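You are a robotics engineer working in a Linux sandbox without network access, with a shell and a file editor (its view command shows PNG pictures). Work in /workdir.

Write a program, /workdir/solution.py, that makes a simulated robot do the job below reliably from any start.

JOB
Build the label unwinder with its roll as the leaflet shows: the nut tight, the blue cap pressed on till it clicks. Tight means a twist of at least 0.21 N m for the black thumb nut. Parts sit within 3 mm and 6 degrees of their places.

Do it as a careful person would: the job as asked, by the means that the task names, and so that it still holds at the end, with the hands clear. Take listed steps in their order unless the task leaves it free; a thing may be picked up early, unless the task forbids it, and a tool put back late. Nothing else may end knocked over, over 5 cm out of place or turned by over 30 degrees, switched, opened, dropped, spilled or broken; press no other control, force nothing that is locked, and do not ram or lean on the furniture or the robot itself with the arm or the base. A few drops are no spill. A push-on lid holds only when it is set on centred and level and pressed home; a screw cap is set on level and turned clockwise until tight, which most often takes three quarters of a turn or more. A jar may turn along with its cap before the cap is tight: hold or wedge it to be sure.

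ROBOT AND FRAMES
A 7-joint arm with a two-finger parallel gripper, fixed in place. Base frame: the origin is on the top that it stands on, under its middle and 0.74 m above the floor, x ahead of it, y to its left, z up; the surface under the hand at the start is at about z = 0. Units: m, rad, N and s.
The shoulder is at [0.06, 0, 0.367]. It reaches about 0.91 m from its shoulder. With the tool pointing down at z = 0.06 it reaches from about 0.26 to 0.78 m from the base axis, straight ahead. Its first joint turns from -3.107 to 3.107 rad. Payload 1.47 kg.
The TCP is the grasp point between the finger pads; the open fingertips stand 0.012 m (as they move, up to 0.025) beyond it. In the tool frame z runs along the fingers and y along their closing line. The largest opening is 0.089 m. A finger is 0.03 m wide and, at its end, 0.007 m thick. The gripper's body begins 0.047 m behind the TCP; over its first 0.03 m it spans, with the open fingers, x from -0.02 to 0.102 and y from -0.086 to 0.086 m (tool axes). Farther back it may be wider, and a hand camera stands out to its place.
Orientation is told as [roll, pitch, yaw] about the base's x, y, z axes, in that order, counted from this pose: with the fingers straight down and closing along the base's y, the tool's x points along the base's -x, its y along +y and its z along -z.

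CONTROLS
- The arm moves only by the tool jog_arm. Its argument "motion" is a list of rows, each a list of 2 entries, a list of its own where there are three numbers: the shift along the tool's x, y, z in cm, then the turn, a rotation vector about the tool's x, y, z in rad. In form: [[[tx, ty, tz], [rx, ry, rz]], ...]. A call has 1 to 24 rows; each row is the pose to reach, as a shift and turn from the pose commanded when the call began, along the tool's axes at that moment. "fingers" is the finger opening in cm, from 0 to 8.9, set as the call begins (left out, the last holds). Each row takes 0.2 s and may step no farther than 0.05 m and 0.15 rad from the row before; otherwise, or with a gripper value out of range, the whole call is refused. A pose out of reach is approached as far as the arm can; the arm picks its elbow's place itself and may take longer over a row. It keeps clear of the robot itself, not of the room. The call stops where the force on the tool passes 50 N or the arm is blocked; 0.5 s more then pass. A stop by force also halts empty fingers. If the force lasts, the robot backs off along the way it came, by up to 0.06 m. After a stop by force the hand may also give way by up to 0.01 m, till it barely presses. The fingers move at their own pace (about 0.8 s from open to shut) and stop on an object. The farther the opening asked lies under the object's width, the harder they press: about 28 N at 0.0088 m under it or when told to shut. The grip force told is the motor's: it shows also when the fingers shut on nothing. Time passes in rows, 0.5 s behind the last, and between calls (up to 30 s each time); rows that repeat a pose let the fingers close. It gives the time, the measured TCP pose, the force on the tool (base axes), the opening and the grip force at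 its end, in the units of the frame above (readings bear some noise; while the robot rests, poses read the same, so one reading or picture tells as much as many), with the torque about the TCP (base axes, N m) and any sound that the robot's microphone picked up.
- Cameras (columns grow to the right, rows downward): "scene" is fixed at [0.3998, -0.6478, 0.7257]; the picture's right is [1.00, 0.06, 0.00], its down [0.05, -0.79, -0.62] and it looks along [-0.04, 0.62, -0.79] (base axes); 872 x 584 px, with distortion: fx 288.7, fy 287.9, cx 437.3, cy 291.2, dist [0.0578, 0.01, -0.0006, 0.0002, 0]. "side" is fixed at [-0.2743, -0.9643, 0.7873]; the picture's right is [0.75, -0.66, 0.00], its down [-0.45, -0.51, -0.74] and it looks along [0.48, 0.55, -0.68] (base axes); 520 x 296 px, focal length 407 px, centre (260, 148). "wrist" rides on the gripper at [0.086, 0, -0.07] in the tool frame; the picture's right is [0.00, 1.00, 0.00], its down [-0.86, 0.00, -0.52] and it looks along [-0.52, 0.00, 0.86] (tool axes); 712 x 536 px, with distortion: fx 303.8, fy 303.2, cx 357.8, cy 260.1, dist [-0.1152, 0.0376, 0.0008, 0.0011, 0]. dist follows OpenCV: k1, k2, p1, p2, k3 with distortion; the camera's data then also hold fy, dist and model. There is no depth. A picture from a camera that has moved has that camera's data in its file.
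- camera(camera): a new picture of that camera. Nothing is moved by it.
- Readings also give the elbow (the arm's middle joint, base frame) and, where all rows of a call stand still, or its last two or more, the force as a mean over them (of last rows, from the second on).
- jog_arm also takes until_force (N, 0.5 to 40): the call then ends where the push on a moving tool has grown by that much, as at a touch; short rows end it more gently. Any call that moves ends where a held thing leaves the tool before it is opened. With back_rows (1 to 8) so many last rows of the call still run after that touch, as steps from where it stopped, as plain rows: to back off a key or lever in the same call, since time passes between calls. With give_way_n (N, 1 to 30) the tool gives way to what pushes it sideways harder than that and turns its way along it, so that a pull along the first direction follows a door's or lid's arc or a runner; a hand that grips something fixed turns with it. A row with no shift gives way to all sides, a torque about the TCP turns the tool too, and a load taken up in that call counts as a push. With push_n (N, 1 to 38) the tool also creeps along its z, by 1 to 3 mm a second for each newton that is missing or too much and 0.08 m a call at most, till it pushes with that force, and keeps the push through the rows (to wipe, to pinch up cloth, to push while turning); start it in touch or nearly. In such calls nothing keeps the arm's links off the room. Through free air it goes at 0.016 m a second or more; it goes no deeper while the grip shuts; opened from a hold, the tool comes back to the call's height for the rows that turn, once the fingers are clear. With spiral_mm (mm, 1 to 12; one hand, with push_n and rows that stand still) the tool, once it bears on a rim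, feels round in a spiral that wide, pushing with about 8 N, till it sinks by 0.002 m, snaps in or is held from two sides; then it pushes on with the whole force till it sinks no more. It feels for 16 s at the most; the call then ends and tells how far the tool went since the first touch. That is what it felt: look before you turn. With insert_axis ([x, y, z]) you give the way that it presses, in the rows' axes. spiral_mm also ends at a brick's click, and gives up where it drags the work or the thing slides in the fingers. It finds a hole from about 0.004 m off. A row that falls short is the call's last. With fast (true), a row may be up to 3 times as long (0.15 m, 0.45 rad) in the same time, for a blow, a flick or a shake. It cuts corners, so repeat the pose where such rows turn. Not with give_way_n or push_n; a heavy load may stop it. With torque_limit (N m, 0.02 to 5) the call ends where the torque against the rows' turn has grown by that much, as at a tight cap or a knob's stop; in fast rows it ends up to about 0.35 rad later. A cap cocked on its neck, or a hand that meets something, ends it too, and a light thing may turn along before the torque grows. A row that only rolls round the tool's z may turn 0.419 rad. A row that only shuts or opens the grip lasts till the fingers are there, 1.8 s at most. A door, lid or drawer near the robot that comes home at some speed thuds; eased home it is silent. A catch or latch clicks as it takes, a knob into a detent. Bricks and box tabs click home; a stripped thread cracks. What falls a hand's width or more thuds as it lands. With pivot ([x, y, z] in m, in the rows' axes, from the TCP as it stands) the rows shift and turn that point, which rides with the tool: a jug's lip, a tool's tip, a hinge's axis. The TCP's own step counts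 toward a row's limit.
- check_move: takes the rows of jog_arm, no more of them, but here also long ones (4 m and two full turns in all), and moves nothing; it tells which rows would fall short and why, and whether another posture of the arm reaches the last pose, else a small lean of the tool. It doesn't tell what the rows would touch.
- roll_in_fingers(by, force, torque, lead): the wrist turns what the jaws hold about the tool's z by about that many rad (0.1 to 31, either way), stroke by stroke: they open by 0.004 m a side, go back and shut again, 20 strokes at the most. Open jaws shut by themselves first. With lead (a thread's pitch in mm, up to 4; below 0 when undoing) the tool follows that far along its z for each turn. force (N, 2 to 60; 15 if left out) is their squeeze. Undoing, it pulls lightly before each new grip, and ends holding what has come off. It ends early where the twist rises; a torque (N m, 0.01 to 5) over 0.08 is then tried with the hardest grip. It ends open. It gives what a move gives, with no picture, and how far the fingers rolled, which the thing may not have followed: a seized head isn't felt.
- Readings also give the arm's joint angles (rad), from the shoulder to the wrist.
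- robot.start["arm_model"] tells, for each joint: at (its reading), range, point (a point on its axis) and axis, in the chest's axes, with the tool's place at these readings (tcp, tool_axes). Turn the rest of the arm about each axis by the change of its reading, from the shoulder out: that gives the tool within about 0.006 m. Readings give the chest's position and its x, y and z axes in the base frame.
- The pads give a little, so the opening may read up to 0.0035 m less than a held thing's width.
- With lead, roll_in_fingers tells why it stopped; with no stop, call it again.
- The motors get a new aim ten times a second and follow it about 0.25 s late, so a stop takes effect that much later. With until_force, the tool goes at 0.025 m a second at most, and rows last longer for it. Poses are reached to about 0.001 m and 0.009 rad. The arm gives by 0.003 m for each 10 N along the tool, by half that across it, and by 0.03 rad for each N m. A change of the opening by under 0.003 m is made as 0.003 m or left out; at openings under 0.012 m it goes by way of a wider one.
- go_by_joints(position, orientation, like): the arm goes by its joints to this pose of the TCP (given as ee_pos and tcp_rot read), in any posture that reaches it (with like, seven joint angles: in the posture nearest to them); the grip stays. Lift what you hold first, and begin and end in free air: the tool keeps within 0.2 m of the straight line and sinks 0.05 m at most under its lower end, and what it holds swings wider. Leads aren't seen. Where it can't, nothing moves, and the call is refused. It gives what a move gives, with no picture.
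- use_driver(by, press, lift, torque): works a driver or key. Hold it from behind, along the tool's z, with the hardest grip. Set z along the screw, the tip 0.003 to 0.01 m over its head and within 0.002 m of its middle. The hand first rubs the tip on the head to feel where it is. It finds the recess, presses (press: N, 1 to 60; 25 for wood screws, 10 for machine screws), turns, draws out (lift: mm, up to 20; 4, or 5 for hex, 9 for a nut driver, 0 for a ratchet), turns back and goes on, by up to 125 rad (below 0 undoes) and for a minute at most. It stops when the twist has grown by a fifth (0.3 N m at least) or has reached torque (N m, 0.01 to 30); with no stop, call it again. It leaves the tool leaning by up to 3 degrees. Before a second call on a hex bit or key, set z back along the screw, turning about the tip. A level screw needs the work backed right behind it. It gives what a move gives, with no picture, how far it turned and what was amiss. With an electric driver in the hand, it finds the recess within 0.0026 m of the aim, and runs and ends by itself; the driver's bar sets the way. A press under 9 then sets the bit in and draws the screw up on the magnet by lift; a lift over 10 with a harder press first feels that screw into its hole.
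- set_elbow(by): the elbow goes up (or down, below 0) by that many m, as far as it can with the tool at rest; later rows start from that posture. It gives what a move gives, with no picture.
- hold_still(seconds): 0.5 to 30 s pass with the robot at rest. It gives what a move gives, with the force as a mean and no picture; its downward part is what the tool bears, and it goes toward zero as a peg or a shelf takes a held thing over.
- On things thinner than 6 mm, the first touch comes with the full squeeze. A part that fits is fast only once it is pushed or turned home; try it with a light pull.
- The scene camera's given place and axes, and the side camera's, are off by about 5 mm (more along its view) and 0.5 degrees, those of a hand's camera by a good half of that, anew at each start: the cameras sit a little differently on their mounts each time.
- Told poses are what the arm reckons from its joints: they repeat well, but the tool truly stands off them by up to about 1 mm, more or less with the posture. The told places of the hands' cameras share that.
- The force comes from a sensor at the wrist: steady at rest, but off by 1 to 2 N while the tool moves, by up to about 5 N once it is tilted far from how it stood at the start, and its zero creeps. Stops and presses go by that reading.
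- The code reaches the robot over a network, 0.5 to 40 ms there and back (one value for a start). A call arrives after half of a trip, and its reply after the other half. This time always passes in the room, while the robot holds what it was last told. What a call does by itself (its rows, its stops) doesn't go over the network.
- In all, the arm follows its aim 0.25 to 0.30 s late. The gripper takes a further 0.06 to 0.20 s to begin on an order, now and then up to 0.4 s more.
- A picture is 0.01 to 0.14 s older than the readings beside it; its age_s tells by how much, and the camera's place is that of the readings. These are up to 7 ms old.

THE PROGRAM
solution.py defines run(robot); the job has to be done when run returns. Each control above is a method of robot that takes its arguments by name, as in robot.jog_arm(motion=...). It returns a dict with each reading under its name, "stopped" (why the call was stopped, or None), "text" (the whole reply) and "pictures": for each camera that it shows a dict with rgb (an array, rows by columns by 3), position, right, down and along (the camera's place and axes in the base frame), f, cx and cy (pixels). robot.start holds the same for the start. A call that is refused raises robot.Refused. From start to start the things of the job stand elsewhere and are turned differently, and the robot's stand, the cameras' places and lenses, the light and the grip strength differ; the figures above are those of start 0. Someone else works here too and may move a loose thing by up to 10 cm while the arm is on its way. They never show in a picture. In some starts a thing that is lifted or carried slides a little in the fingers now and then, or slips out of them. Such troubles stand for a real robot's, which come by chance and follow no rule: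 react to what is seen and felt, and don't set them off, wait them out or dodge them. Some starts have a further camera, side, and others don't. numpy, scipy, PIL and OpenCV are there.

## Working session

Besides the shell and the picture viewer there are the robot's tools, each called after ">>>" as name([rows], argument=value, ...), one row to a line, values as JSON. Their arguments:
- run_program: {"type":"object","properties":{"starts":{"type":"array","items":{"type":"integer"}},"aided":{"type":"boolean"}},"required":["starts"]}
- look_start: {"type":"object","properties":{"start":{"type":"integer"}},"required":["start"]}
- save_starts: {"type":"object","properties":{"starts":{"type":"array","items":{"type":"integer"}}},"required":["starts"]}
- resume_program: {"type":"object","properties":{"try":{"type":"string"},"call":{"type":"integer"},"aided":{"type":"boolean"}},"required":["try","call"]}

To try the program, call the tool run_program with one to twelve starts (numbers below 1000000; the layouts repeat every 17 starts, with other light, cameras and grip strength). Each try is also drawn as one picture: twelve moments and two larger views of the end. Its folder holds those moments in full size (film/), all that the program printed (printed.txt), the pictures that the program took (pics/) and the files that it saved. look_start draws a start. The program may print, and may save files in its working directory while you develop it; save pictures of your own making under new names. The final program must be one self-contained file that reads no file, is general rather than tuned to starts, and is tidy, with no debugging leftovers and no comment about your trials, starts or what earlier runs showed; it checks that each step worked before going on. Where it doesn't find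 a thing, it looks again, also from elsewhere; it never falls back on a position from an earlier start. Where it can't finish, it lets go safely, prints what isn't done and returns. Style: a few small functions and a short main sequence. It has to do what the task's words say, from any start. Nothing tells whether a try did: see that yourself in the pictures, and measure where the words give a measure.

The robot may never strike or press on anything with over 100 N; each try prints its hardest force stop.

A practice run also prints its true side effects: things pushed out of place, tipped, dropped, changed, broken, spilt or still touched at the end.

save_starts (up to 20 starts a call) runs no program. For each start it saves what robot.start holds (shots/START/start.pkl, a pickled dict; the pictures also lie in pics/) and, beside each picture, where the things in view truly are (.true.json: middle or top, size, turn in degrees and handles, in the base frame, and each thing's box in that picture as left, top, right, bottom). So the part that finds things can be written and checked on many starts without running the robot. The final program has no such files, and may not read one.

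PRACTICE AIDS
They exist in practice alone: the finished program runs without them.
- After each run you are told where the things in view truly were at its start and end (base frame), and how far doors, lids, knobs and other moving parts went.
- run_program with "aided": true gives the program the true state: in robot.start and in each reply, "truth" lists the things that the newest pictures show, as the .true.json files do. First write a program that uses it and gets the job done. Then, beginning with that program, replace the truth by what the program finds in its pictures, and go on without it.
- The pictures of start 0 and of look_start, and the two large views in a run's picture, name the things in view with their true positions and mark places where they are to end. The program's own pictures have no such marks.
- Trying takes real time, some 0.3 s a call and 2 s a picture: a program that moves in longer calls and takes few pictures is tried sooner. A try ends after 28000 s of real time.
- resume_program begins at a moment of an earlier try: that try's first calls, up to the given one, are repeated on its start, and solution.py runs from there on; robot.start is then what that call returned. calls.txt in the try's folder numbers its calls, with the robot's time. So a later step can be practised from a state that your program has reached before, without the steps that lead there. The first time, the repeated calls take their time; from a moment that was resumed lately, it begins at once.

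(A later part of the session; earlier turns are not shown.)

```bash
cd /workdir && cat mk && wc -l src/*.py && cat src/a_head.py src/b_vision.py
```

```text
#!/bin/bash
cd /workdir; cat src/[a-z]_*.py > solution.py
[ "$1" = final ] || cat dev/debug.py >> solution.py
[ "$1" = drop ] && { cat dev/drop.py; echo "SEED = ${2:-0}; LOW = ${3:-0.05}; DROP = (${4:-BUSH, PLATTER, ROLL, FLANGE, RING, NUT, SPOOL, CAP},)"; } >> solution.py
python3 -m py_compile solution.py; wc -l solution.py
  195 src/a_head.py
  179 src/b_vision.py
  125 src/c_fit.py
  190 src/d_arm.py
  241 src/e_bench.py
  432 src/f_job.py
 1362 total
"""Builds the label unwinder: bush, platter, roll, flange, brake ring and thumb nut go on the
tall spindle, guide spool and end cap on the short post.

Parts are found by colour and footprint, measured by fitting their outlines to the hand camera's
pictures, and threaded on under force control. Every step is checked and tried again if it failed.
Lengths are in m; a pose is a 4 x 4 matrix in the robot's base frame.
"""
from contextlib import suppress
from dataclasses import dataclass
from functools import lru_cache, partial
from itertools import product
from typing import NamedTuple

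import cv2
import numpy as np
from scipy import ndimage
from scipy.spatial.transform import Rotation


class Trouble(Exception):
    """A step did not work."""


class Refusal(Trouble):
    """The robot refused a call, and nothing moved."""


# ---------------------------------------------------------------- the things of the job

@dataclass(frozen=True)
class Post:
    offset: float       # from the plate's middle, along its length
    radius: float
    top: float


@dataclass(frozen=True)
class Part:
    name: str
    colour: str
    shape: tuple        # coaxial cylinders (radius, from, to), from the part's foot up
    bores: tuple        # radius of the hole in its foot and in its top
    width: float        # across, where the fingers take it
    tips: float         # height of the fingertips over its foot when it is held
    post: Post
    seat: float         # height of its foot over the bench when it is in place
    squeeze: float = 0.01   # how far under its width the fingers are told to go

    @property
    def radius(self):
        return max(r for r, _, _ in self.shape)

    @property
    def height(self):
        return self.shape[-1][2]

    @property
    def reversible(self):
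        return self.shape[0][0] == self.shape[-1][0] and self.bores[0] == self.bores[1]


PLATE = np.array([0.2, 0.12, 0.014])
PLATE_ROUNDING = 0.003
SPINDLE = Post(-0.035, 0.004, 0.110)
SHORT_POST = Post(0.075, 0.003, 0.085)
COLLAR = (0.008, 0.014, 0.022)

BUSH = Part("green bush", "green", ((0.012, 0, 0.012),), (0.0042, 0.0042), 0.024, 0.002, SPINDLE, 0.014)
PLATTER = Part("grey platter", "light", ((0.0455, 0, 0.0025), (0.012, 0.0025, 0.027)),
               (0.0042, 0.0042), 0.024, 0.013, SPINDLE, 0.026)
ROLL = Part("label roll", "light", ((0.0293, 0, 0.040),), (0.014, 0.014), 0.058, 0.018, SPINDLE, 0.029, 0.007)
FLANGE = Part("orange flange", "orange", ((0.012, 0, 0.008), (0.04, 0.008, 0.012), (0.015, 0.012, 0.026)),
              (0.0042, 0.0042), 0.030, 0.0145, SPINDLE, 0.0617)
RING = Part("red brake ring", "red", ((0.015, 0, 0.010),), (0.0042, 0.0042), 0.030, 0.002, SPINDLE, 0.0877, 0.007)
NUT = Part("black thumb nut", "dark", ((0.0118, 0, 0.018), (0.0158, 0.018, 0.0275), (0.013, 0.0275, 0.029)),
           (0.004, 0), 0.031, 0.013, SPINDLE, 0.0972)
SPOOL = Part("guide spool", "light", ((0.013, 0, 0.003), (0.010, 0.003, 0.049), (0.013, 0.049, 0.052)),
             (0.0032, 0.0032), 0.020, 0.005, SHORT_POST, 0.022)
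CAP = Part("blue end cap", "blue", ((0.009, 0, 0.0138), (0.007, 0.0138, 0.0168)),
           (0.003, 0), 0.018, 0.003, SHORT_POST, 0.075)
PARTS = (BUSH, PLATTER, ROLL, FLANGE, RING, NUT, SPOOL, CAP)
TIGHT = 0.21        # N m
TRIES = 6           # for each part


# ---------------------------------------------------------------- geometry

UP = np.array([0.0, 0.0, 1.0])
TOOL_DOWN = np.diag([-1.0, 1.0, -1.0])


def make_pose(position, axes=np.eye(3)):
    pose = np.eye(4)
    pose[:3, :3], pose[:3, 3] = axes, position
    return pose


def turn(vector):
    return Rotation.from_rotvec(vector).as_matrix()


def apply(pose, points):
    return np.asarray(points) @ pose[:3, :3].T + pose[:3, 3]


def shifted(pose, by):
    return make_pose(pose[:3, 3] + by, pose[:3, :3])


def tool_pose(position, yaw, lean=0.0):
    """Fingers down, turned by yaw; a positive lean lowers the camera's side."""
    return make_pose(position, turn(yaw * UP) @ turn([0, -lean, 0]) @ TOOL_DOWN)


def tilted(position, heading, tilt):
    """A part's pose with its axis tipped towards a heading."""
    return make_pose(position, turn(heading * UP) @ turn([0, tilt, 0]))


def tipping(axis):
    """The least turn that brings the vertical on to an axis."""
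    return Rotation.align_vectors([axis], [UP])[0].as_matrix()


def wrap(angle):
    return (angle + np.pi) % (2 * np.pi) - np.pi


def circle(radius, z, count):
    angle = np.linspace(0, 2 * np.pi, count, endpoint=False)
    return np.c_[radius * np.cos(angle), radius * np.sin(angle), np.full(count, z)]


def fingertip_reach(opening):
    """How far the fingertips stand beyond the TCP; they swing on links."""
    return float(np.interp(opening, [0, 0.018, 0.031, 0.045, 0.058, 0.07, 0.089],
                           [0.0246, 0.0253, 0.025, 0.0238, 0.0218, 0.0188, 0.0125]))


def finger_boxes(opening):
    """Boxes (low corner, high corner) in the tool frame that hold the fingers and their links."""
    y, z = opening / 2, fingertip_reach(opening)
    one_side = (([-0.015, y, z - 0.02], [0.015, y + 0.008, z]),
                ([-0.016, y, z - 0.045], [0.016, y + 0.018, z - 0.02]),
                ([-0.02, y + 0.002, z - 0.058], [0.02, y + 0.03, z - 0.04]),
                ([-0.02, 0.02, -0.07], [0.02, max(y + 0.042, 0.062), z - 0.055]))
    return [np.array(box) * [1, side, 1] for box in one_side for side in (1, -1)]


def yaw_of(pose):
    return np.arctan2(-pose[0, 1], pose[1, 1])


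def turn_between(start, goal):
    """The rotation vector, in the base frame, from one pose's axes to another's."""
    return Rotation.from_matrix(goal[:3, :3] @ start[:3, :3].T).as_rotvec()


def apart(one, other):
    """How far two poses differ, with turns counted at a hand's length."""
    return max(np.linalg.norm((one - other)[:3, 3]), 0.07 * np.linalg.norm(turn_between(one, other)))


def wrist_of(pose):
    return pose[:3, 3] - 0.2 * pose[:3, 2]


def lean_of(pose):
    return np.arctan2(-pose[2, 0], -pose[2, 2])


def raised(pose, height):
    """A tool pose drawn back to a height, half upwards and half along the fingers."""
    way = UP - pose[:3, 2]
    return shifted(pose, way * (height - pose[2, 3]) / way[2])


def box_points(box, spacing):
    """Points all over a box, which is given by two opposite corners."""
    ticks = [np.linspace(a, b, int(abs(b - a) / spacing) + 2) for a, b in np.transpose(box)]
    return np.array(list(product(*ticks)))


def box_distance(points, low, high):
    return np.maximum(low - points, points - high).max(-1)


def shape_distance(shape, points):
    """How far points lie outside a stack of cylinders; negative inside."""
    across, z = np.hypot(points[..., 0], points[..., 1]), points[..., 2]
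    return np.min([np.maximum(across - r, np.maximum(low - z, z - high)) for r, low, high in shape], 0)


def shape_points(shape):
    return np.vstack([circle(r, z, 16) for r, low, high in shape for z in (low, high)])


# ---------------------------------------------------------------- pictures

MOUNT_SPREAD = np.array([0.003, 0.003, 0.003, 0.005, 0.005, 0.005])
WOOD = np.array([0.73, 0.575, 0.37])     # the bench's colour, as a unit vector
EDGE = 1.5              # the least step in colour per pixel that counts as an edge


def colour_features(rgb):
    """Warmth, greenness and brightness of each pixel, as logarithms relative to the bench's wood."""
    log = np.log(cv2.GaussianBlur(rgb.astype(np.float32), (0, 0), 0.8) + 4)
    red, blue = log[..., 0] - log[..., 1], log[..., 2] - log[..., 1]
    features = np.dstack([red - blue, -red - blue, log.mean(2)])
    brown = (red - blue > 0.25) & (red > 0) & (red < 0.42) & (blue < -0.1) & (blue > -0.65) & (features[..., 2] > 3.3)
    wood = np.median(features[brown], 0) if brown.sum() > 2000 else np.array([0.43, 0.15, 4.5])
    return np.moveaxis(features - wood, 2, 0)


def colour_masks(rgb):
    warm, green, bright = colour_features(rgb)
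    neutral = (warm < -0.24) & (warm > -1.05) & (np.abs(green + 0.08) < 0.28)
    ground = (warm > -0.24) & (warm < 0.36) & (np.abs(green) < 0.2)
    shade = ndimage.uniform_filter(np.minimum(bright, 0) * ground, 61) / (ndimage.uniform_filter(1.0 * ground, 61) + 0.05)
    return {"ground": ground,
            "green": green > 0.4,
            "red": (green < -0.38) & (warm > -0.08),
            "orange": ((warm > 0.36) | (warm > 0.1) & (green < -0.2)) & (green > -0.62),
            "blue": (warm < -0.95) & (green > -0.6) & (green < 0.4),
            "light": neutral & (bright > shade - 0.45),
            "dark": neutral & (bright < -0.35),
            "plate": neutral & (warm < -0.45) & (bright < 0.15)}


def camera_pose(picture):
    axes = np.column_stack([picture[k] for k in ("right", "down", "along")])
    return make_pose(picture["position"], Rotation.from_matrix(axes).as_matrix())


class View:
    """A picture with its camera. The hand camera rides on a seat on the tool; mount holds that seat's small errors."""

    def __init__(self, picture, tool=None, opening=None, seat=None, mount=np.zeros(6)):
        self.told = camera_pose(picture) if tool is None else tool @ seat
        self.focal = np.array([picture["f"], picture.get("fy", picture["f"])])
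        self.centre = np.array([picture["cx"], picture["cy"]])
        self.dist = picture.get("dist", np.zeros(5))
        self.mount, self.tool, self.opening = mount, tool, opening
        self.image = cv2.GaussianBlur(picture["rgb"].astype(np.float32), (0, 0), 0.7)
        self.masks = colour_masks(picture["rgb"])
        self.masks["picture"] = np.ones(self.image.shape[:2], bool)
        self.masks["seen"] = self.masks["picture"] if tool is None else ~self.hand_mask()

    @property
    def pose(self):
        return self.told @ make_pose(self.mount[:3], turn(self.mount[3:]))

    def project(self, points):
        local = apply(np.linalg.inv(self.pose), points)
        x, y = (local[..., k] / np.maximum(local[..., 2], 1e-4) for k in (0, 1))
        k1, k2, p1, p2, k3 = self.dist
        r2 = np.minimum(x * x + y * y, 4)
        radial = 1 + r2 * (k1 + r2 * (k2 + r2 * k3))
        bent = np.stack([x * radial + 2 * p1 * x * y + p2 * (r2 + 2 * x * x),
                         y * radial + 2 * p2 * x * y + p1 * (r2 + 2 * y * y)], -1)
        return np.where(local[..., 2:] > 0.01, bent * self.focal + self.centre, -1e3)

    def hull_mask(self, point_sets, grow=0):
        """The pixels covered by some convex bodies, each given by points."""
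        mask = np.zeros(self.image.shape[:2], np.uint8)
        for points in point_sets:
            pixels = self.project(points)
            if np.abs(pixels).max() < 5e3 and pixels.min() > -1e3:
                cv2.fillConvexPoly(mask, cv2.convexHull(np.round(pixels).astype(np.int32)), 1)
        return cv2.dilate(mask, np.ones((2 * grow + 1,) * 2, np.uint8)) > 0

    def hand_mask(self):
        corners = [apply(self.tool, list(product(*box.T))) for box in finger_boxes(self.opening)]
        mask = self.hull_mask(corners, grow=9)
        mask[int(0.86 * len(mask)):] = True
        return mask

    def shows(self, points):
        """Which points lie in the picture and not behind the hand."""
        pixels = self.project(points)
        if self.tool is None:
            return self.sample("seen", pixels)
        local = apply(np.linalg.inv(self.tool), points)
        between = (np.abs(local[..., 1]) < self.opening / 2 - 0.0005) & (local[..., 2] > -0.02)
        return self.sample("seen", pixels) | between & self.sample("picture", pixels)

    def sample(self, mask, pixels):
        """A mask's values at some pixels; False outside the picture."""
        mask = self.masks[mask] if isinstance(mask, str) else mask
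        column, row = np.moveaxis(np.round(np.clip(pixels, -9, 1e4)).astype(int), -1, 0)
        inside = (column >= 0) & (column < mask.shape[1]) & (row >= 0) & (row < mask.shape[0])
        return inside & mask[row * inside, column * inside]


# ---------------------------------------------------------------- finding things on the bench

CELL = 0.003


class Floor:
    """A square of the bench seen from above, put together from several views; ground gives its height."""

    def __init__(self, views, middle, half, ground=None):
        steps = np.arange(-half, half, CELL)
        self.cells = np.stack(np.meshgrid(middle[0] + steps, middle[1] + steps, [0.0], indexing="ij"), -1)[:, :, 0]
        if ground:
            self.cells[..., 2] = ground(self.cells)
        self.views, self.pixels = views, {}

    def at(self, view, mask, z):
        key = (view, round(z / 0.006))
        if key not in self.pixels:
            self.pixels[key] = view.project(self.cells + 0.006 * key[1] * UP).astype(np.float32)
        return view.sample(mask, self.pixels[key])

    def evidence(self, colour, low, high):
        """Per cell: the share of views where that span of heights has the colour, and where the ground shows."""
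        seen, full, clear = np.zeros((3, *self.cells.shape[:2]), np.float32)
        for view in self.views:
            both = self.at(view, "seen", low) & self.at(view, "seen", high)
            seen += both
            full += both & self.at(view, colour, low) & self.at(view, colour, high)
            clear += both & (self.at(view, "ground", low) | self.at(view, "ground", high))
        return full / np.maximum(seen, 1), np.minimum(1, 1.5 * clear / np.maximum(seen, 1))

    def best(self, colour, low, high, footprints, taken=False, refuted=()):
        """Score, place and index of the footprint that is best filled with the colour and ringed by ground.

        Cells that are taken count as ground, and places near those that were refuted are left out.
        """
        full, clear = self.evidence(colour, low, high)
        full, clear = np.where(taken, 0, full), np.where(taken, 1, clear)
        untried = np.all([np.linalg.norm((self.cells - place)[..., :2], axis=2) > 0.025 for place in refuted], 0)
        found = []
        for index, depth in enumerate(footprints):
            inner, ring = (k.astype(np.float32) for k in (depth > 0.001, (depth < -0.002) & (depth > -0.008)))
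            score = cv2.filter2D(full, -1, inner / inner.sum()) * cv2.filter2D(clear, -1, ring / ring.sum())
            score = cv2.GaussianBlur(score, (0, 0), 0.6) * untried
            cell = np.unravel_index(score.argmax(), score.shape)
            found.append((float(score[cell]), self.cells[cell], index))
        return max(found, key=lambda f: f[0])


def kernel_cells(half):
    steps = CELL * np.arange(-int(half / CELL) - 4, int(half / CELL) + 5)
    return np.stack(np.meshgrid(steps, steps, indexing="ij"), -1)


def disc(radius):
    """A footprint: how deep inside it each cell lies."""
    return radius - np.linalg.norm(kernel_cells(radius), axis=-1)


def rectangle(size, yaw):
    local = kernel_cells(np.hypot(*size) / 2) @ turn(yaw * UP)[:2, :2]
    return (np.array(size) / 2 - np.abs(local)).min(-1)


def spot_standing(floor, part, taken, refuted=()):
    """Score and rough place of a part that stands on the ground."""
    widest = [c for c in part.shape if c[0] == part.radius]
    return floor.best(part.colour, widest[0][1], widest[-1][2], [disc(part.radius)], taken, refuted)[:2]


def spot_lying(floor, part, taken, refuted=()):
    footprints = [rectangle((part.height, 2 * part.radius), yaw) for yaw in np.arange(0, np.pi, np.pi / 8)]
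    return floor.best(part.colour, part.radius, part.radius, footprints, taken, refuted)[:2]


def spot_plate(floor):
    """Score and rough pose of the base plate, up to half a turn."""
    yaws = np.arange(0, np.pi, np.pi / 45)
    score, place, index = floor.best("plate", 0.008, PLATE[2], [rectangle(PLATE[:2], yaw) for yaw in yaws])
    return score, tilted(place, yaws[index], 0)
```

```bash
cd /workdir && cat src/c_fit.py src/d_arm.py
```

```text
# ---------------------------------------------------------------- measuring by outlines

def in_sight(shape, points, eye):
    """Which points a stack of cylinders neither hides from eye nor stands behind."""
    rays = (eye - points) / np.linalg.norm(eye - points, axis=1)[:, None]
    return shape_distance(shape, points[:, None] + np.arange(-0.06, 0.1, 0.001)[:, None] * rays[:, None]).min(1) > -0.0002


def silhouette(shape, eye):
    """Points and tangents of the outline that a stack of cylinders shows to eye, in the stack's frame."""
    points, tangents = [], []
    bearing, distance = np.arctan2(eye[1], eye[0]), np.hypot(eye[0], eye[1])
    for radius, low, high in shape:
        for z in (low, high):
            points.append(circle(radius, z, int(24 + 1500 * radius)))
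            tangents.append(np.cross(UP, points[-1]) / radius)
        for side in (1, -1) if distance > radius else ():
            angle = bearing + side * np.arccos(radius / distance)
            points.append(radius * np.array([np.cos(angle), np.sin(angle), 0]) + np.arange(low, high, 0.002)[:, None] * UP)
            tangents.append(np.tile(UP, (len(points[-1]), 1)))
    points, tangents = np.vstack(points), np.vstack(tangents)
    keep = in_sight(shape, points, eye)
    return points[keep], tangents[keep]


def part_outline(part, eye):
    """A part's silhouette, with the hole in whichever end faces the eye."""
    points, tangents = silhouette(part.shape, eye)
    for bore, z, facing in zip(part.bores, (0, part.height), (-eye[2], eye[2] - part.height)):
        if bore and facing > 0.3 * np.hypot(eye[0], eye[1]):
            hole = circle(bore, z, 24)
            points, tangents = np.vstack([points, hole]), np.vstack([tangents, np.cross(UP, hole) / bore])
    return points, tangents


def plate_outline(eye):
    """The plate's rounded top edges; those facing the eye merge with their shadows and are left out."""
    points, tangents = [], []
    for axis, side in product((0, 1), (1, -1)):
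        out = side * np.eye(3)[axis]
        if eye @ out < PLATE[axis] / 2:
            tangent = np.cross(UP, out)
            middle = out * (PLATE[axis] / 2 - PLATE_ROUNDING) + UP * (PLATE[2] - PLATE_ROUNDING)
            graze = np.cross(eye - middle, tangent)
            graze *= np.sign(graze @ out) * PLATE_ROUNDING / np.linalg.norm(graze)
            half = PLATE[1 - axis] / 2 - 0.008
            points.append(middle + graze + np.arange(-half, half, 0.003)[:, None] * tangent)
            tangents.append(np.tile(tangent, (len(points[-1]), 1)))
    return np.vstack(points), np.vstack(tangents)


def base_outline(stacks, eye):
    """The plate's outline and those of the stacks on it, each given as its foot and its shape."""
    pieces = [plate_outline(eye)]
    for foot, shape in stacks:
        points, tangents = silhouette(shape, eye - foot)
        pieces.append((points + foot, tangents))
    points, tangents = map(np.vstack, zip(*pieces))
    keep = np.all([in_sight(shape, points - foot, eye - foot) for foot, shape in stacks], 0)
    return points[keep], tangents[keep]


def find_edges(view, outline, pose, reach, hidden=None):
    """For the outline's points in plain view: the point, the nearest strong edge, its normal and its strength."""
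    points, tangents = outline(apply(np.linalg.inv(pose), view.pose[:3, 3]))
    keep = view.shows(apply(pose, points))
    if hidden is not None:
        keep &= ~view.sample(view.hull_mask(hidden, grow=3), view.project(apply(pose, points)))
    points, tangents = points[keep], tangents[keep]
    if not len(points):
        return points, np.zeros((0, 2)), np.zeros((0, 2)), np.zeros(0)
    pixels = view.project(apply(pose, points))
    along = view.project(apply(pose, points + 1e-4 * tangents)) - pixels
    along /= np.linalg.norm(along, axis=1)[:, None] + 1e-12
    normal = along[:, ::-1] * [-1, 1]
    steps = np.arange(-reach - 1, reach + 1.1, 0.5)
    profile = 0
    for aside in (-1, 0, 1):
        grid = (pixels[:, None] + steps[:, None] * normal[:, None] + aside * along[:, None]).astype(np.float32)
        profile = profile + cv2.remap(view.image, grid[..., 0], grid[..., 1], cv2.INTER_CUBIC, None, cv2.BORDER_REPLICATE) / 3
    change = profile[:, 2:] - profile[:, :-2]
    shade = (change @ WOOD)[..., None] * WOOD        # the share that a shadow on the bench could cause
    slope, steps = np.linalg.norm(change - 0.65 * shade, axis=2), steps[1:-1]
    peak = 1 + np.argmax((slope * np.exp(-0.5 * (steps / reach) ** 2))[:, 1:-1], 1)
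    before, at, after = (slope[np.arange(len(peak)), peak + k] for k in (-1, 0, 1))
    offset = steps[peak] + 0.5 * np.clip(0.5 * (before - after) / np.minimum(before - 2 * at + after, -1e-6), -1, 1)
    return points, pixels + offset[:, None] * normal, normal, at


def fit_outline(views, outline, guess, spread, reach=6, hidden=None, axes=np.eye(3), calibrate=False):
    """The pose that lays an outline on the pictures' edges, and the share of the outline that fits there.

    spread tells how far the pose may differ from the guess: shifts along and turns about the three axes.
    With calibrate, the hand camera's mount is fitted along with it.
    """
    scale = np.r_[spread, MOUNT_SPREAD] if calibrate else np.array(spread, float)
    free = np.flatnonzero(scale)

    def pose_of(values):
        full = np.zeros(len(scale))
        full[free] = values * scale[free]
        if calibrate:
            views[0].mount[:] = full[6:]
        return make_pose(guess[:3, 3] + axes @ full[:3], turn(axes @ full[3:6]) @ guess[:3, :3])

    def misfit(values, edges):
        pose = pose_of(values)
        return np.concatenate([((view.project(apply(pose, points)) - pixels) * normal).sum(1)
                               for view, (points, pixels, normal, _) in zip(views, edges)])

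    values = np.r_[np.zeros(6), views[0].mount / MOUNT_SPREAD][free]
    for span in (reach, reach, (reach + 2) / 2, 2, 2):
        edges = [find_edges(view, outline, pose_of(values), span, hidden) for view in views]
        strong = np.concatenate([strength >= EDGE for *_, strength in edges])
        errors = misfit(values, edges)
        slopes = np.transpose([(misfit(values + step, edges) - errors) / 0.01 for step in 0.01 * np.eye(len(values))])
        change = np.zeros(len(values))
        for tolerance in (span, span / 2, span / 4, span / 4):
            weights = strong / (1 + ((errors + slopes @ change) / tolerance) ** 2) * 150 * len(views) / max(len(errors), 25)
            change = -np.linalg.solve(slopes.T * weights @ slopes + np.eye(len(values)), slopes.T * weights @ errors + values)
        values = values + change
    fitting = strong & (np.abs(misfit(values, edges)) < 1)
    return pose_of(values), float(fitting.sum() / max(len(fitting), 25))


# ---------------------------------------------------------------- the arm

STILL = [[0, 0, 0], [0, 0, 0]]
STRAIGHT_ELBOW = 0.72   # the angle where the arm is too stretched to work well
STRAIGHT_WRIST = 0.35   # the angle below which a leaning hand makes the wrist wind up
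CRAMPED = 0.2           # the wrist's distance from the first joint where it would meet the robot's body
CAREFUL_HEIGHT = 0.125  # below it the fingers are among the things on the bench
TRAVEL_HEIGHT = 0.2
CLEAR_HEIGHT = 0.3
WIDEST = 0.089


class Kinematics:
    """The arm's joints, kept in the postures where the upper arm is not twisted."""

    def __init__(self, start):
        model = start["arm_model"]
        chest = make_pose(start["chest position"], np.transpose(start["chest axes"]))
        self.points, self.axes = apply(chest, model["point"]), np.array(model["axis"]) @ chest[:3, :3].T
        self.angles, self.limits = np.array(model["at"]), np.array(model["range"])
        self.tool = chest @ make_pose(model["tcp"], Rotation.from_matrix(np.transpose(model["tool_axes"])).as_matrix())
        self.column = self.points[0, :2]

    def polar(self, position):
        """Distance and bearing from the first joint's axis."""
        x, y = position[:2] - self.column
        return np.hypot(x, y), np.arctan2(y, x)

    def forward(self, joints):
        moved, points, axes = np.eye(4), [], []
        for point, axis, spin in zip(self.points, self.axes, turn(self.axes * (joints - self.angles)[:, None])):
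            points.append(apply(moved, point))
            axes.append(moved[:3, :3] @ axis)
            moved = moved @ make_pose(point - spin @ point, spin)
        return moved @ self.tool, np.array(points), np.array(axes)

    def solve(self, pose):
        """Joint angles that reach a pose with some room to spare, or None."""
        distance, bearing = self.polar(wrist_of(pose))
        if distance < CRAMPED:
            return None
        joints = np.array([bearing, 0.3, 0, 1.3, 0, 1.5, np.pi + bearing - yaw_of(pose)])
        for _ in range(25):
            tool, points, axes = self.forward(joints)
            error = np.r_[pose[:3, 3] - tool[:3, 3], 0.3 * turn_between(tool, pose)]
            if np.linalg.norm(error) < 2e-4:
                joints[6] = wrap(joints[6])
                inside = np.all((joints > self.limits[:, 0] + 0.04) & (joints < self.limits[:, 1] - 0.04))
                bent = joints[3] > STRAIGHT_ELBOW and (joints[5] > STRAIGHT_WRIST or pose[2, 2] < -0.99)
                return joints if inside and bent else None
            jacobian = np.c_[np.cross(axes, tool[:3, 3] - points), 0.3 * axes].T * [1, 1, 0, 1, 1, 1, 1]
            step = jacobian.T @ np.linalg.solve(jacobian @ jacobian.T + 1e-5 * np.eye(6), error)
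            joints = joints + step / max(1, np.abs(step).max() / 0.5)
        return None


class Arm(Kinematics):
    """Moves the robot and keeps its latest readings."""

    def __init__(self, robot):
        super().__init__(robot.start)
        self.robot, self.state = robot, robot.start
        self.seat = np.linalg.inv(self.pose) @ camera_pose(robot.start["pictures"]["wrist"])
        self.mount = np.zeros(6)
        self.aim = self.pose        # the commanded pose, from which rows count
        self.held = None            # the pose of the held part in the tool frame
        self.least_width = 0        # a narrower opening means that the fingers have lost it

    @property
    def pose(self):
        return make_pose(self.state["ee_pos"], Rotation.from_euler("xyz", self.state["tcp_rot"]).as_matrix() @ TOOL_DOWN)

    @property
    def height(self):
        return self.state["ee_pos"][2]

    @property
    def width(self):
        return self.state["width"]

    def call(self, control, aim=None, **arguments):
        """Works a control that ends at aim (by default, where the hand is) and notices a lost part."""
        try:
            self.state = getattr(self.robot, control)(**arguments)
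        except self.robot.Refused as why:
            raise Refusal(f"the robot refused ({why})") from why
        aim = self.aim if aim is None else aim
        self.aim = aim if not self.state["stopped"] and self.is_at(aim, 0.0015) else self.pose
        if self.width < self.least_width or "held thing left" in str(self.state["stopped"]):
            self.held, self.least_width = None, 0
            raise Trouble("the fingers hold nothing")
        return self.state

    def is_at(self, pose, within):
        return apart(self.pose, pose) < within

    def look(self):
        picture = self.robot.camera(camera="wrist")["pictures"]["wrist"]
        return View(picture, self.pose, self.width, self.seat, self.mount)

    def open(self, opening):
        self.held, self.least_width = None, 0
        if abs(opening - self.width) > 0.002:
            self.call("jog_arm", motion=[STILL] * 3, fingers=100 * min(opening, WIDEST))

    def grip(self, width, squeeze):
        self.least_width = max(width - 0.75 * squeeze, 0.002)
        self.call("jog_arm", motion=[STILL] * 4, fingers=100 * max(width - squeeze, 0))

    def glide(self, goal, step=0.025, **options):
        """Goes straight to a pose; tells whether nothing stopped it."""
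        for _ in range(6):
            relative = np.linalg.inv(self.aim) @ goal
            shift, spin = relative[:3, 3], Rotation.from_matrix(relative[:3, :3]).as_rotvec()
            count = int(max(np.linalg.norm(shift) / step, np.linalg.norm(spin) / 0.1)) + 1
            shares = np.arange(1, min(count, 24) + 1) / count
            rows = [[(100 * share * shift).tolist(), (share * spin).tolist()] for share in shares]
            end = self.aim @ make_pose(shares[-1] * shift, turn(shares[-1] * spin))
            if self.call("jog_arm", end, motion=rows, **options)["stopped"]:
                return False
            if count <= 24 and self.is_at(goal, 0.004):
                return True
        return False

    def move(self, goal, **options):
        if not self.is_at(goal, 0.0015) and not self.glide(goal, **options):
            raise Trouble(f"the hand did not get where it should ({'stopped' if self.state['stopped'] else 'out of reach'})")

    def hop(self, goal):
        """Goes to a pose by the joints, or straight if they find no way."""
        joints = self.solve(goal)
        if joints is None:
            raise Trouble("a pose is out of reach")
        angles = Rotation.from_matrix(goal[:3, :3] @ TOOL_DOWN).as_euler("xyz")
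        try:
            self.call("go_by_joints", goal, position=goal[:3, 3].tolist(), orientation=angles.tolist(), like=joints.tolist())
        except Refusal:
            self.move(goal)
        if self.state["stopped"]:
            raise Trouble("the arm was stopped on its way")

    def rise(self):
        if self.height < TRAVEL_HEIGHT - 0.01:
            self.move(raised(self.aim, TRAVEL_HEIGHT))

    def lower(self, goal):
        """Comes down to a pose; near it and among the things on the bench it goes slowly and stops at a touch."""
        self.move(raised(goal, min(self.height, max(CAREFUL_HEIGHT, goal[2, 3] + 0.02))))
        self.move(goal, step=0.005, until_force=8)

    def travel(self, goal):
        """Rises, goes over everything on the bench in short hops, and comes down to a pose."""
        self.rise()
        above = raised(goal, max(TRAVEL_HEIGHT, goal[2, 3]))
        if not self.is_at(above, 0.03):
            self.move(self.roomy(self.aim))
            self.hop_along(self.aim, self.roomy(above))
        self.move(above)
        if goal[2, 3] < above[2, 3]:
            self.lower(goal)

    def hop_along(self, start, end):
        first, last = (np.r_[pose[:3, 3], self.twist_of(pose), lean_of(pose)] for pose in (start, end))
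        change = last - first
        count = int(max(np.linalg.norm(change[:3]) / 0.22, abs(change[3]) / 2.8, abs(change[4]) / 0.36)) + 1
        for share in np.arange(1, count) / count:
            *position, twist, lean = first + share * change
            between = self.roomy(self.twisted(np.array(position), np.clip(twist, -2.5, 2.5), lean))
            if self.solve(between) is not None:
                self.hop(between)
        self.hop(end)

    def roomy(self, pose):
        """The nearest pose with the same axes from which the hand can swing round."""
        return shifted(pose, self.within_reach(wrist_of(pose)) - wrist_of(pose))

    def twist_of(self, pose):
        """How far the camera is turned away from pointing outwards; about the last joint's angle."""
        return wrap(np.pi + self.polar(pose[:3, 3])[1] - yaw_of(pose))

    def twisted(self, position, twist, lean=0.0):
        return tool_pose(position, np.pi + self.polar(position)[1] - twist, lean)

    def within_reach(self, position):
        """The nearest place where the hand can turn freely."""
        distance, bearing = self.polar(position)
        distance = np.clip(distance, 0.28, 0.66)
        return np.r_[self.column + distance * np.array([np.cos(bearing), np.sin(bearing)]), position[2]]
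```

```bash
cd /workdir && cat src/e_bench.py
```

```text
# ---------------------------------------------------------------- what stands where

PLATE_BOX = PLATE * [[-0.5, -0.5, 0], [0.5, 0.5, 1]]
PEDESTAL = np.array([[-0.13, -0.135, 0.068], [0.14, 0.225, 0.1]])
HAND_BOXES = ([[-0.022, -0.062, -0.08], [0.022, 0.062, -0.047]],
              [[-0.04, -0.062, -0.16], [0.04, 0.062, -0.08]],
              [[0.06, -0.025, -0.11], [0.105, 0.025, -0.047]],
              [[-0.07, -0.03, -0.16], [-0.04, 0.03, -0.1]],
              [[-0.045, -0.045, -0.26], [0.045, 0.045, -0.16]])
VOXEL = 0.01


@lru_cache
def hand_points(opening):
    return np.vstack([box_points(box, 0.008) for box in finger_boxes(opening)[:4]]
                     + [box_points(box, 0.022) for box in (*finger_boxes(opening)[4:], *HAND_BOXES)])


def post_shape(post):
    return ((post.radius, PLATE[2], post.top), *([COLLAR] if post is SHORT_POST else []))


class Bench:
    """The poses of the plate and the parts, and a map of everything else."""

    def __init__(self):
        self.plate = None
        self.loose = {}         # part: pose
        self.mounted = {}       # part: height of its foot on its post
        self.blocked = []       # poses of the tool on the way to which the hand met something
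        self.free = self.corner = None

    def on_post(self, post, z=0.0):
        return make_pose(apply(self.plate, [post.offset, 0, z]), self.plate[:3, :3])

    def bodies(self, without=None):
        """Shape and pose of the posts and the parts."""
        return ([(post_shape(post), self.on_post(post)) for post in (SPINDLE, SHORT_POST)]
                + [(part.shape, pose) for part, pose in self.loose.items() if part is not without]
                + [(part.shape, self.on_post(part.post, z)) for part, z in self.mounted.items() if part is not without])

    def is_threaded(self, part):
        """Whether a loose part is on its post, at any height."""
        return np.linalg.norm((self.loose[part] - self.on_post(part.post))[:2, 3]) < 0.004

    def stacks(self, with_posts=False):
        """Foot and shape, in the plate's frame, of what sits on each post."""
        shapes = {post: list(post_shape(post)[0 if with_posts else 1:]) for post in (SPINDLE, SHORT_POST)}
        for part, z in self.mounted.items():
            shapes[part.post] += [(r, z + low, z + high) for r, low, high in part.shape]
        return [(np.array([post.offset, 0, 0]), shape) for post, shape in shapes.items() if shape]

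    def hulls(self):
        """Points that span the plate and each body, the plate first."""
        return [apply(self.plate, box_points(PLATE_BOX, 1))] + [apply(pose, shape_points(shape)) for shape, pose in self.bodies()]

    def distance(self, points, without=None):
        """How far points are from the known things."""
        return np.min([box_distance(apply(np.linalg.inv(self.plate), points), *PLATE_BOX), box_distance(points, *PEDESTAL)]
                      + [shape_distance(shape, apply(np.linalg.inv(pose), points)) for shape, pose in self.bodies(without)], 0)

    def map_room(self, views):
        """Carves away the space through which wood or a known thing is seen.

        What is left counts as solid up to a bottle's height, and farther in as high as a leaning leaflet.
        """
        self.corner = np.r_[self.plate[:2, 3] - 0.7, 0]
        cells = self.corner + VOXEL * np.stack(np.mgrid[:141, :141, :21], -1)
        solid = np.ones(cells.shape[:3], bool)
        for view in views:
            bare = view.masks["ground"] | view.hull_mask(self.hulls(), grow=5)
            bare = ndimage.binary_opening(ndimage.binary_closing(bare, iterations=2), iterations=4) & view.masks["seen"]
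            solid[solid] = ~view.sample(bare, view.project(cells[solid]))
        depth = VOXEL * ndimage.distance_transform_edt(solid[..., 0])
        solid = np.logical_and.accumulate(solid, axis=2) & (cells[..., 2] < 0.07 + 2 * depth[..., None])
        self.free = VOXEL * (ndimage.distance_transform_edt(~solid) - ndimage.distance_transform_edt(solid))

    def room_distance(self, points):
        """How far points are from the things that are only mapped; negative inside them."""
        return ndimage.map_coordinates(self.free, np.moveaxis((points - self.corner) / VOXEL, -1, 0), order=1, mode="nearest")

    def ground(self, points):
        """The height of the bench, the plate or its stacks under some points."""
        local = apply(np.linalg.inv(self.plate), points) * [1, 1, 0]
        return np.max([PLATE[2] * (box_distance(local, *PLATE_BOX) <= 0)] + [
            high * (np.linalg.norm(local - foot, axis=-1) < r) for foot, shape in self.stacks() for r, _, high in shape], 0)

    def taken(self, floor):
        """The cells of a floor that known things cover."""
        return self.distance(floor.cells + 0.004 * UP) < 0.003

    def in_the_open(self, place):
        """The nearest place, towards the plate, over which the hand has room to turn."""
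        places = np.linspace([*place[:2], 0.18], self.plate[:3, 3] + 0.18 * UP, 30)
        return places[np.argmax(np.minimum(self.room_distance(places), 0.19)), :2]


# ---------------------------------------------------------------- choosing poses

TWISTS = np.arange(-2.7, 2.71, 0.3)
LEANS = (0.0, 0.2, -0.2, 0.35, -0.35, 0.5, -0.5, 0.65, -0.65)
LEAN_RANGE = (-1.08, 0.55)      # beyond it the wrist or the camera meets the bench before the fingertips do
GAP = 0.018             # how much wider than a part the fingers open


class Grip(NamedTuple):
    cost: float
    tool: np.ndarray
    width: float        # of what is between the fingers


def grip_pose(part, lean):
    """The tool's pose in the frame of the part that it holds."""
    axes, reach = tool_pose([0, 0, 0], 0, lean)[:3, :3], fingertip_reach(part.width)
    on_axis = axes @ [np.clip(0.035 * lean, -0.0105, 0.0105), 0, reach]
    return make_pose([-on_axis[0], 0, part.tips + reach * np.cos(lean) + 0.015 * abs(np.sin(lean))], axes)


def crowding(bench, grip, part):
    """A cost for how near the open hand comes to other things at a grip and on its way there."""
    hand = hand_points(min(grip.width + GAP, WIDEST))
    points = np.vstack([apply(raised(grip.tool, grip.tool[2, 3] + up), hand) for up in (0, 0.025, 0.06)])
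    known, room = bench.distance(points, part).min(), bench.room_distance(points).min()
    if known < 0.0015 or min(points[:, 2].min(), bench.distance(points).min()) < 0.001:
        return np.inf
    return (max(0, 1 - known / 0.014) ** 2 + 0.5 * max(0, 1 - room / 0.03) ** 2 + 200 * max(0, -room)
            + 2 * sum(apart(grip.tool, tool) < 0.025 for tool in bench.blocked))


def best_grip(arm, bench, part, grips):
    """The cheapest of some grips, counting the room around it and the arm's ease."""
    least, best = np.inf, None
    for grip in sorted(grips, key=lambda g: g.cost):
        if grip.cost >= least:
            break
        cost = grip.cost + crowding(bench, grip, part)
        if cost < least:
            postures = [arm.solve(raised(grip.tool, z)) for z in (grip.tool[2, 3], CAREFUL_HEIGHT, TRAVEL_HEIGHT)]
            if all(joints is not None and abs(joints[6]) < 2.8 for joints in postures):
                cramped = max(0, 0.28 - arm.polar(wrist_of(grip.tool))[0])
                cost += 0.04 * postures[0][6] ** 2 + 0.1 * postures[0][4] ** 2 + 10 * cramped
                least, best = min((least, best), (cost, grip), key=lambda pair: pair[0])
    if best is None:
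        raise Trouble("the hand finds no room")
    return best


def around(arm, position):
    """Upright poses at a place, turned to suit each twist of the hand."""
    return [make_pose(position, turn(yaw_of(arm.twisted(position, twist)) * UP)) for twist in TWISTS]


def top_grips(arm, part, place):
    """Grips on a standing part: upright where they can be, leaning where they must."""
    tip = tipping(place[:3, 2])
    return [Grip(bool(lean) + abs(lean), make_pose(place[:3, 3], tip @ pose[:3, :3]) @ grip_pose(part, lean), part.width)
            for pose in around(arm, place[:3, 3]) for lean in LEANS]


def side_grips(part, place):
    """Grips on a fallen part: best those that let it be turned up far; by its ends it can only be moved."""
    radius, low, high = max(part.shape)
    across, level = (2 * radius, (low + high) / 2) if radius > part.width else (part.width, part.height / 2)
    middle, axis = apply(place, level * UP), place[:3, 2]
    floor, grips = apply(place, shape_points(part.shape))[:, 2].min(), []
    yaws = np.arctan2(axis[1], axis[0]) + np.arange(0, 6.2, np.pi / 8 if axis[2] < -0.98 else np.pi / 2)
    for yaw, lean in product(yaws, np.linspace(*LEAN_RANGE, 12)):
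        axes = tool_pose(middle, yaw, lean)[:3, :3]
        left = min(abs(upright - np.clip(upright, *LEAN_RANGE)) for upright in uprighting_leans(part, axis @ axes))
        skew = abs(axis @ axes[:, 1])
        cost, width = (2 * left + 2 * skew, across) if skew < 0.6 else (2, part.height)
        reach = fingertip_reach(width)
        for aside, depth in product((-0.01, -0.005, 0, 0.005, 0.01), (0.003, 0.006, 0.009, 0.012)):
            tool = make_pose(middle - axes @ [aside, 0, reach - depth], axes)
            if apply(tool, [[-0.015, 0, reach], [0.015, 0, reach]])[:, 2].min() > floor + 0.002:
                grips.append(Grip(cost + 0.3 * abs(lean) + 15 * abs(aside) + 40 * (0.012 - depth), tool, width))
    return grips


def uprighting_leans(part, axis):
    """The leans of the hand at which a part would stand, given its axis in the tool frame."""
    return [np.arctan2(-way * axis[0], -way * axis[2]) for way in ((1, -1) if part.reversible else (1,))]


def plan_grip(arm, bench, part):
    place = bench.loose[part]
    grips = top_grips(arm, part, place) if place[2, 2] > 0.5 else []
    return best_grip(arm, bench, part, grips + (side_grips(part, place) if place[2, 2] < 0.9 else []))


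def plan_set_down(arm, bench, part):
    """The tool's pose that stands the held part on an empty place, as nearly upright as the hand allows."""
    upright = min(uprighting_leans(part, arm.held[:3, 2]), key=lambda lean: abs(lean - np.mean(LEAN_RANGE)))
    body, places, grips = apply(arm.held, shape_points(part.shape)), free_places(arm, bench, part.radius), []
    for lean in np.clip(upright, LEAN_RANGE[0] - 0.22, LEAN_RANGE[1] + 0.25) * np.r_[1:0.6:-0.06, 0.3, 0]:
        axes = tool_pose([0, 0, 0], 0, lean)[:3, :3]
        rest = -(body @ axes[2]).min()
        fall = max(0, 0.002 - (hand_points(arm.width) @ axes[2]).min() - rest)
        tool = make_pose([-body.mean(0) @ axes[0], 0, rest + fall], axes)
        grips += [Grip(3 * abs(upright - lean) + 0.7 * fall / part.radius + 0.1 * rank, pose @ tool, arm.width)
                  for rank, place in enumerate(places) for pose in around(arm, place)]
    return best_grip(arm, bench, part, grips).tool


def free_places(arm, bench, radius):
    """Some empty places on the bench that are easy to reach, the best first."""
    places = bench.plate[:3, 3] + box_points([[-0.4, -0.4, 0], [0.4, 0.4, 0]], 0.02)[::2]
    room = np.minimum(bench.distance(places + 0.002 * UP), bench.room_distance(places) - 0.03) - radius
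    headroom = bench.room_distance(places + 0.18 * UP)
    reach, way = (np.linalg.norm(places[:, :2] - origin, axis=1) for origin in (arm.column, arm.pose[:2, 3]))
    merit = np.minimum(room, 0.07) + 0.3 * np.minimum(headroom, 0.25) - 0.6 * np.maximum(np.abs(reach - 0.52) - 0.05, 0) - 0.04 * way
    chosen = []
    for _ in range(6):
        chosen.append(places[merit.argmax()])
        merit[np.linalg.norm(places - chosen[-1], axis=1) < 0.05] = -np.inf
    return chosen


def strain(arm, plate):
    """How far a post stands outside the ring in which the upright hand works well."""
    return max(abs(arm.polar(apply(plate, [post.offset, 0, 0]))[0] - 0.47) - 0.23 for post in (SPINDLE, SHORT_POST))


def plan_drag(arm, bench):
    """A short, clear shift that brings the base into easy reach."""
    rim = box_points(PLATE_BOX * [1, 1, 0], 0.02)

    def cost(shift):
        if strain(arm, shifted(bench.plate, shift)) > -0.035:
            return np.inf
        swept = np.vstack([apply(shifted(bench.plate, share * shift), rim) for share in (0.5, 1)])
        room = min([bench.room_distance(swept).min()] + [np.linalg.norm(swept - pose[:3, 3], axis=1).min() - part.radius
                                                         for part, pose in bench.loose.items()])
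        return np.linalg.norm(shift) + 3 * max(0, 0.05 - room)

    shift = min(np.vstack([circle(length, 0, 24) for length in np.arange(0.04, 0.25, 0.015)]), key=cost)
    if cost(shift) == np.inf:
        raise Trouble("the unwinder base cannot be brought into reach")
    return shift
```

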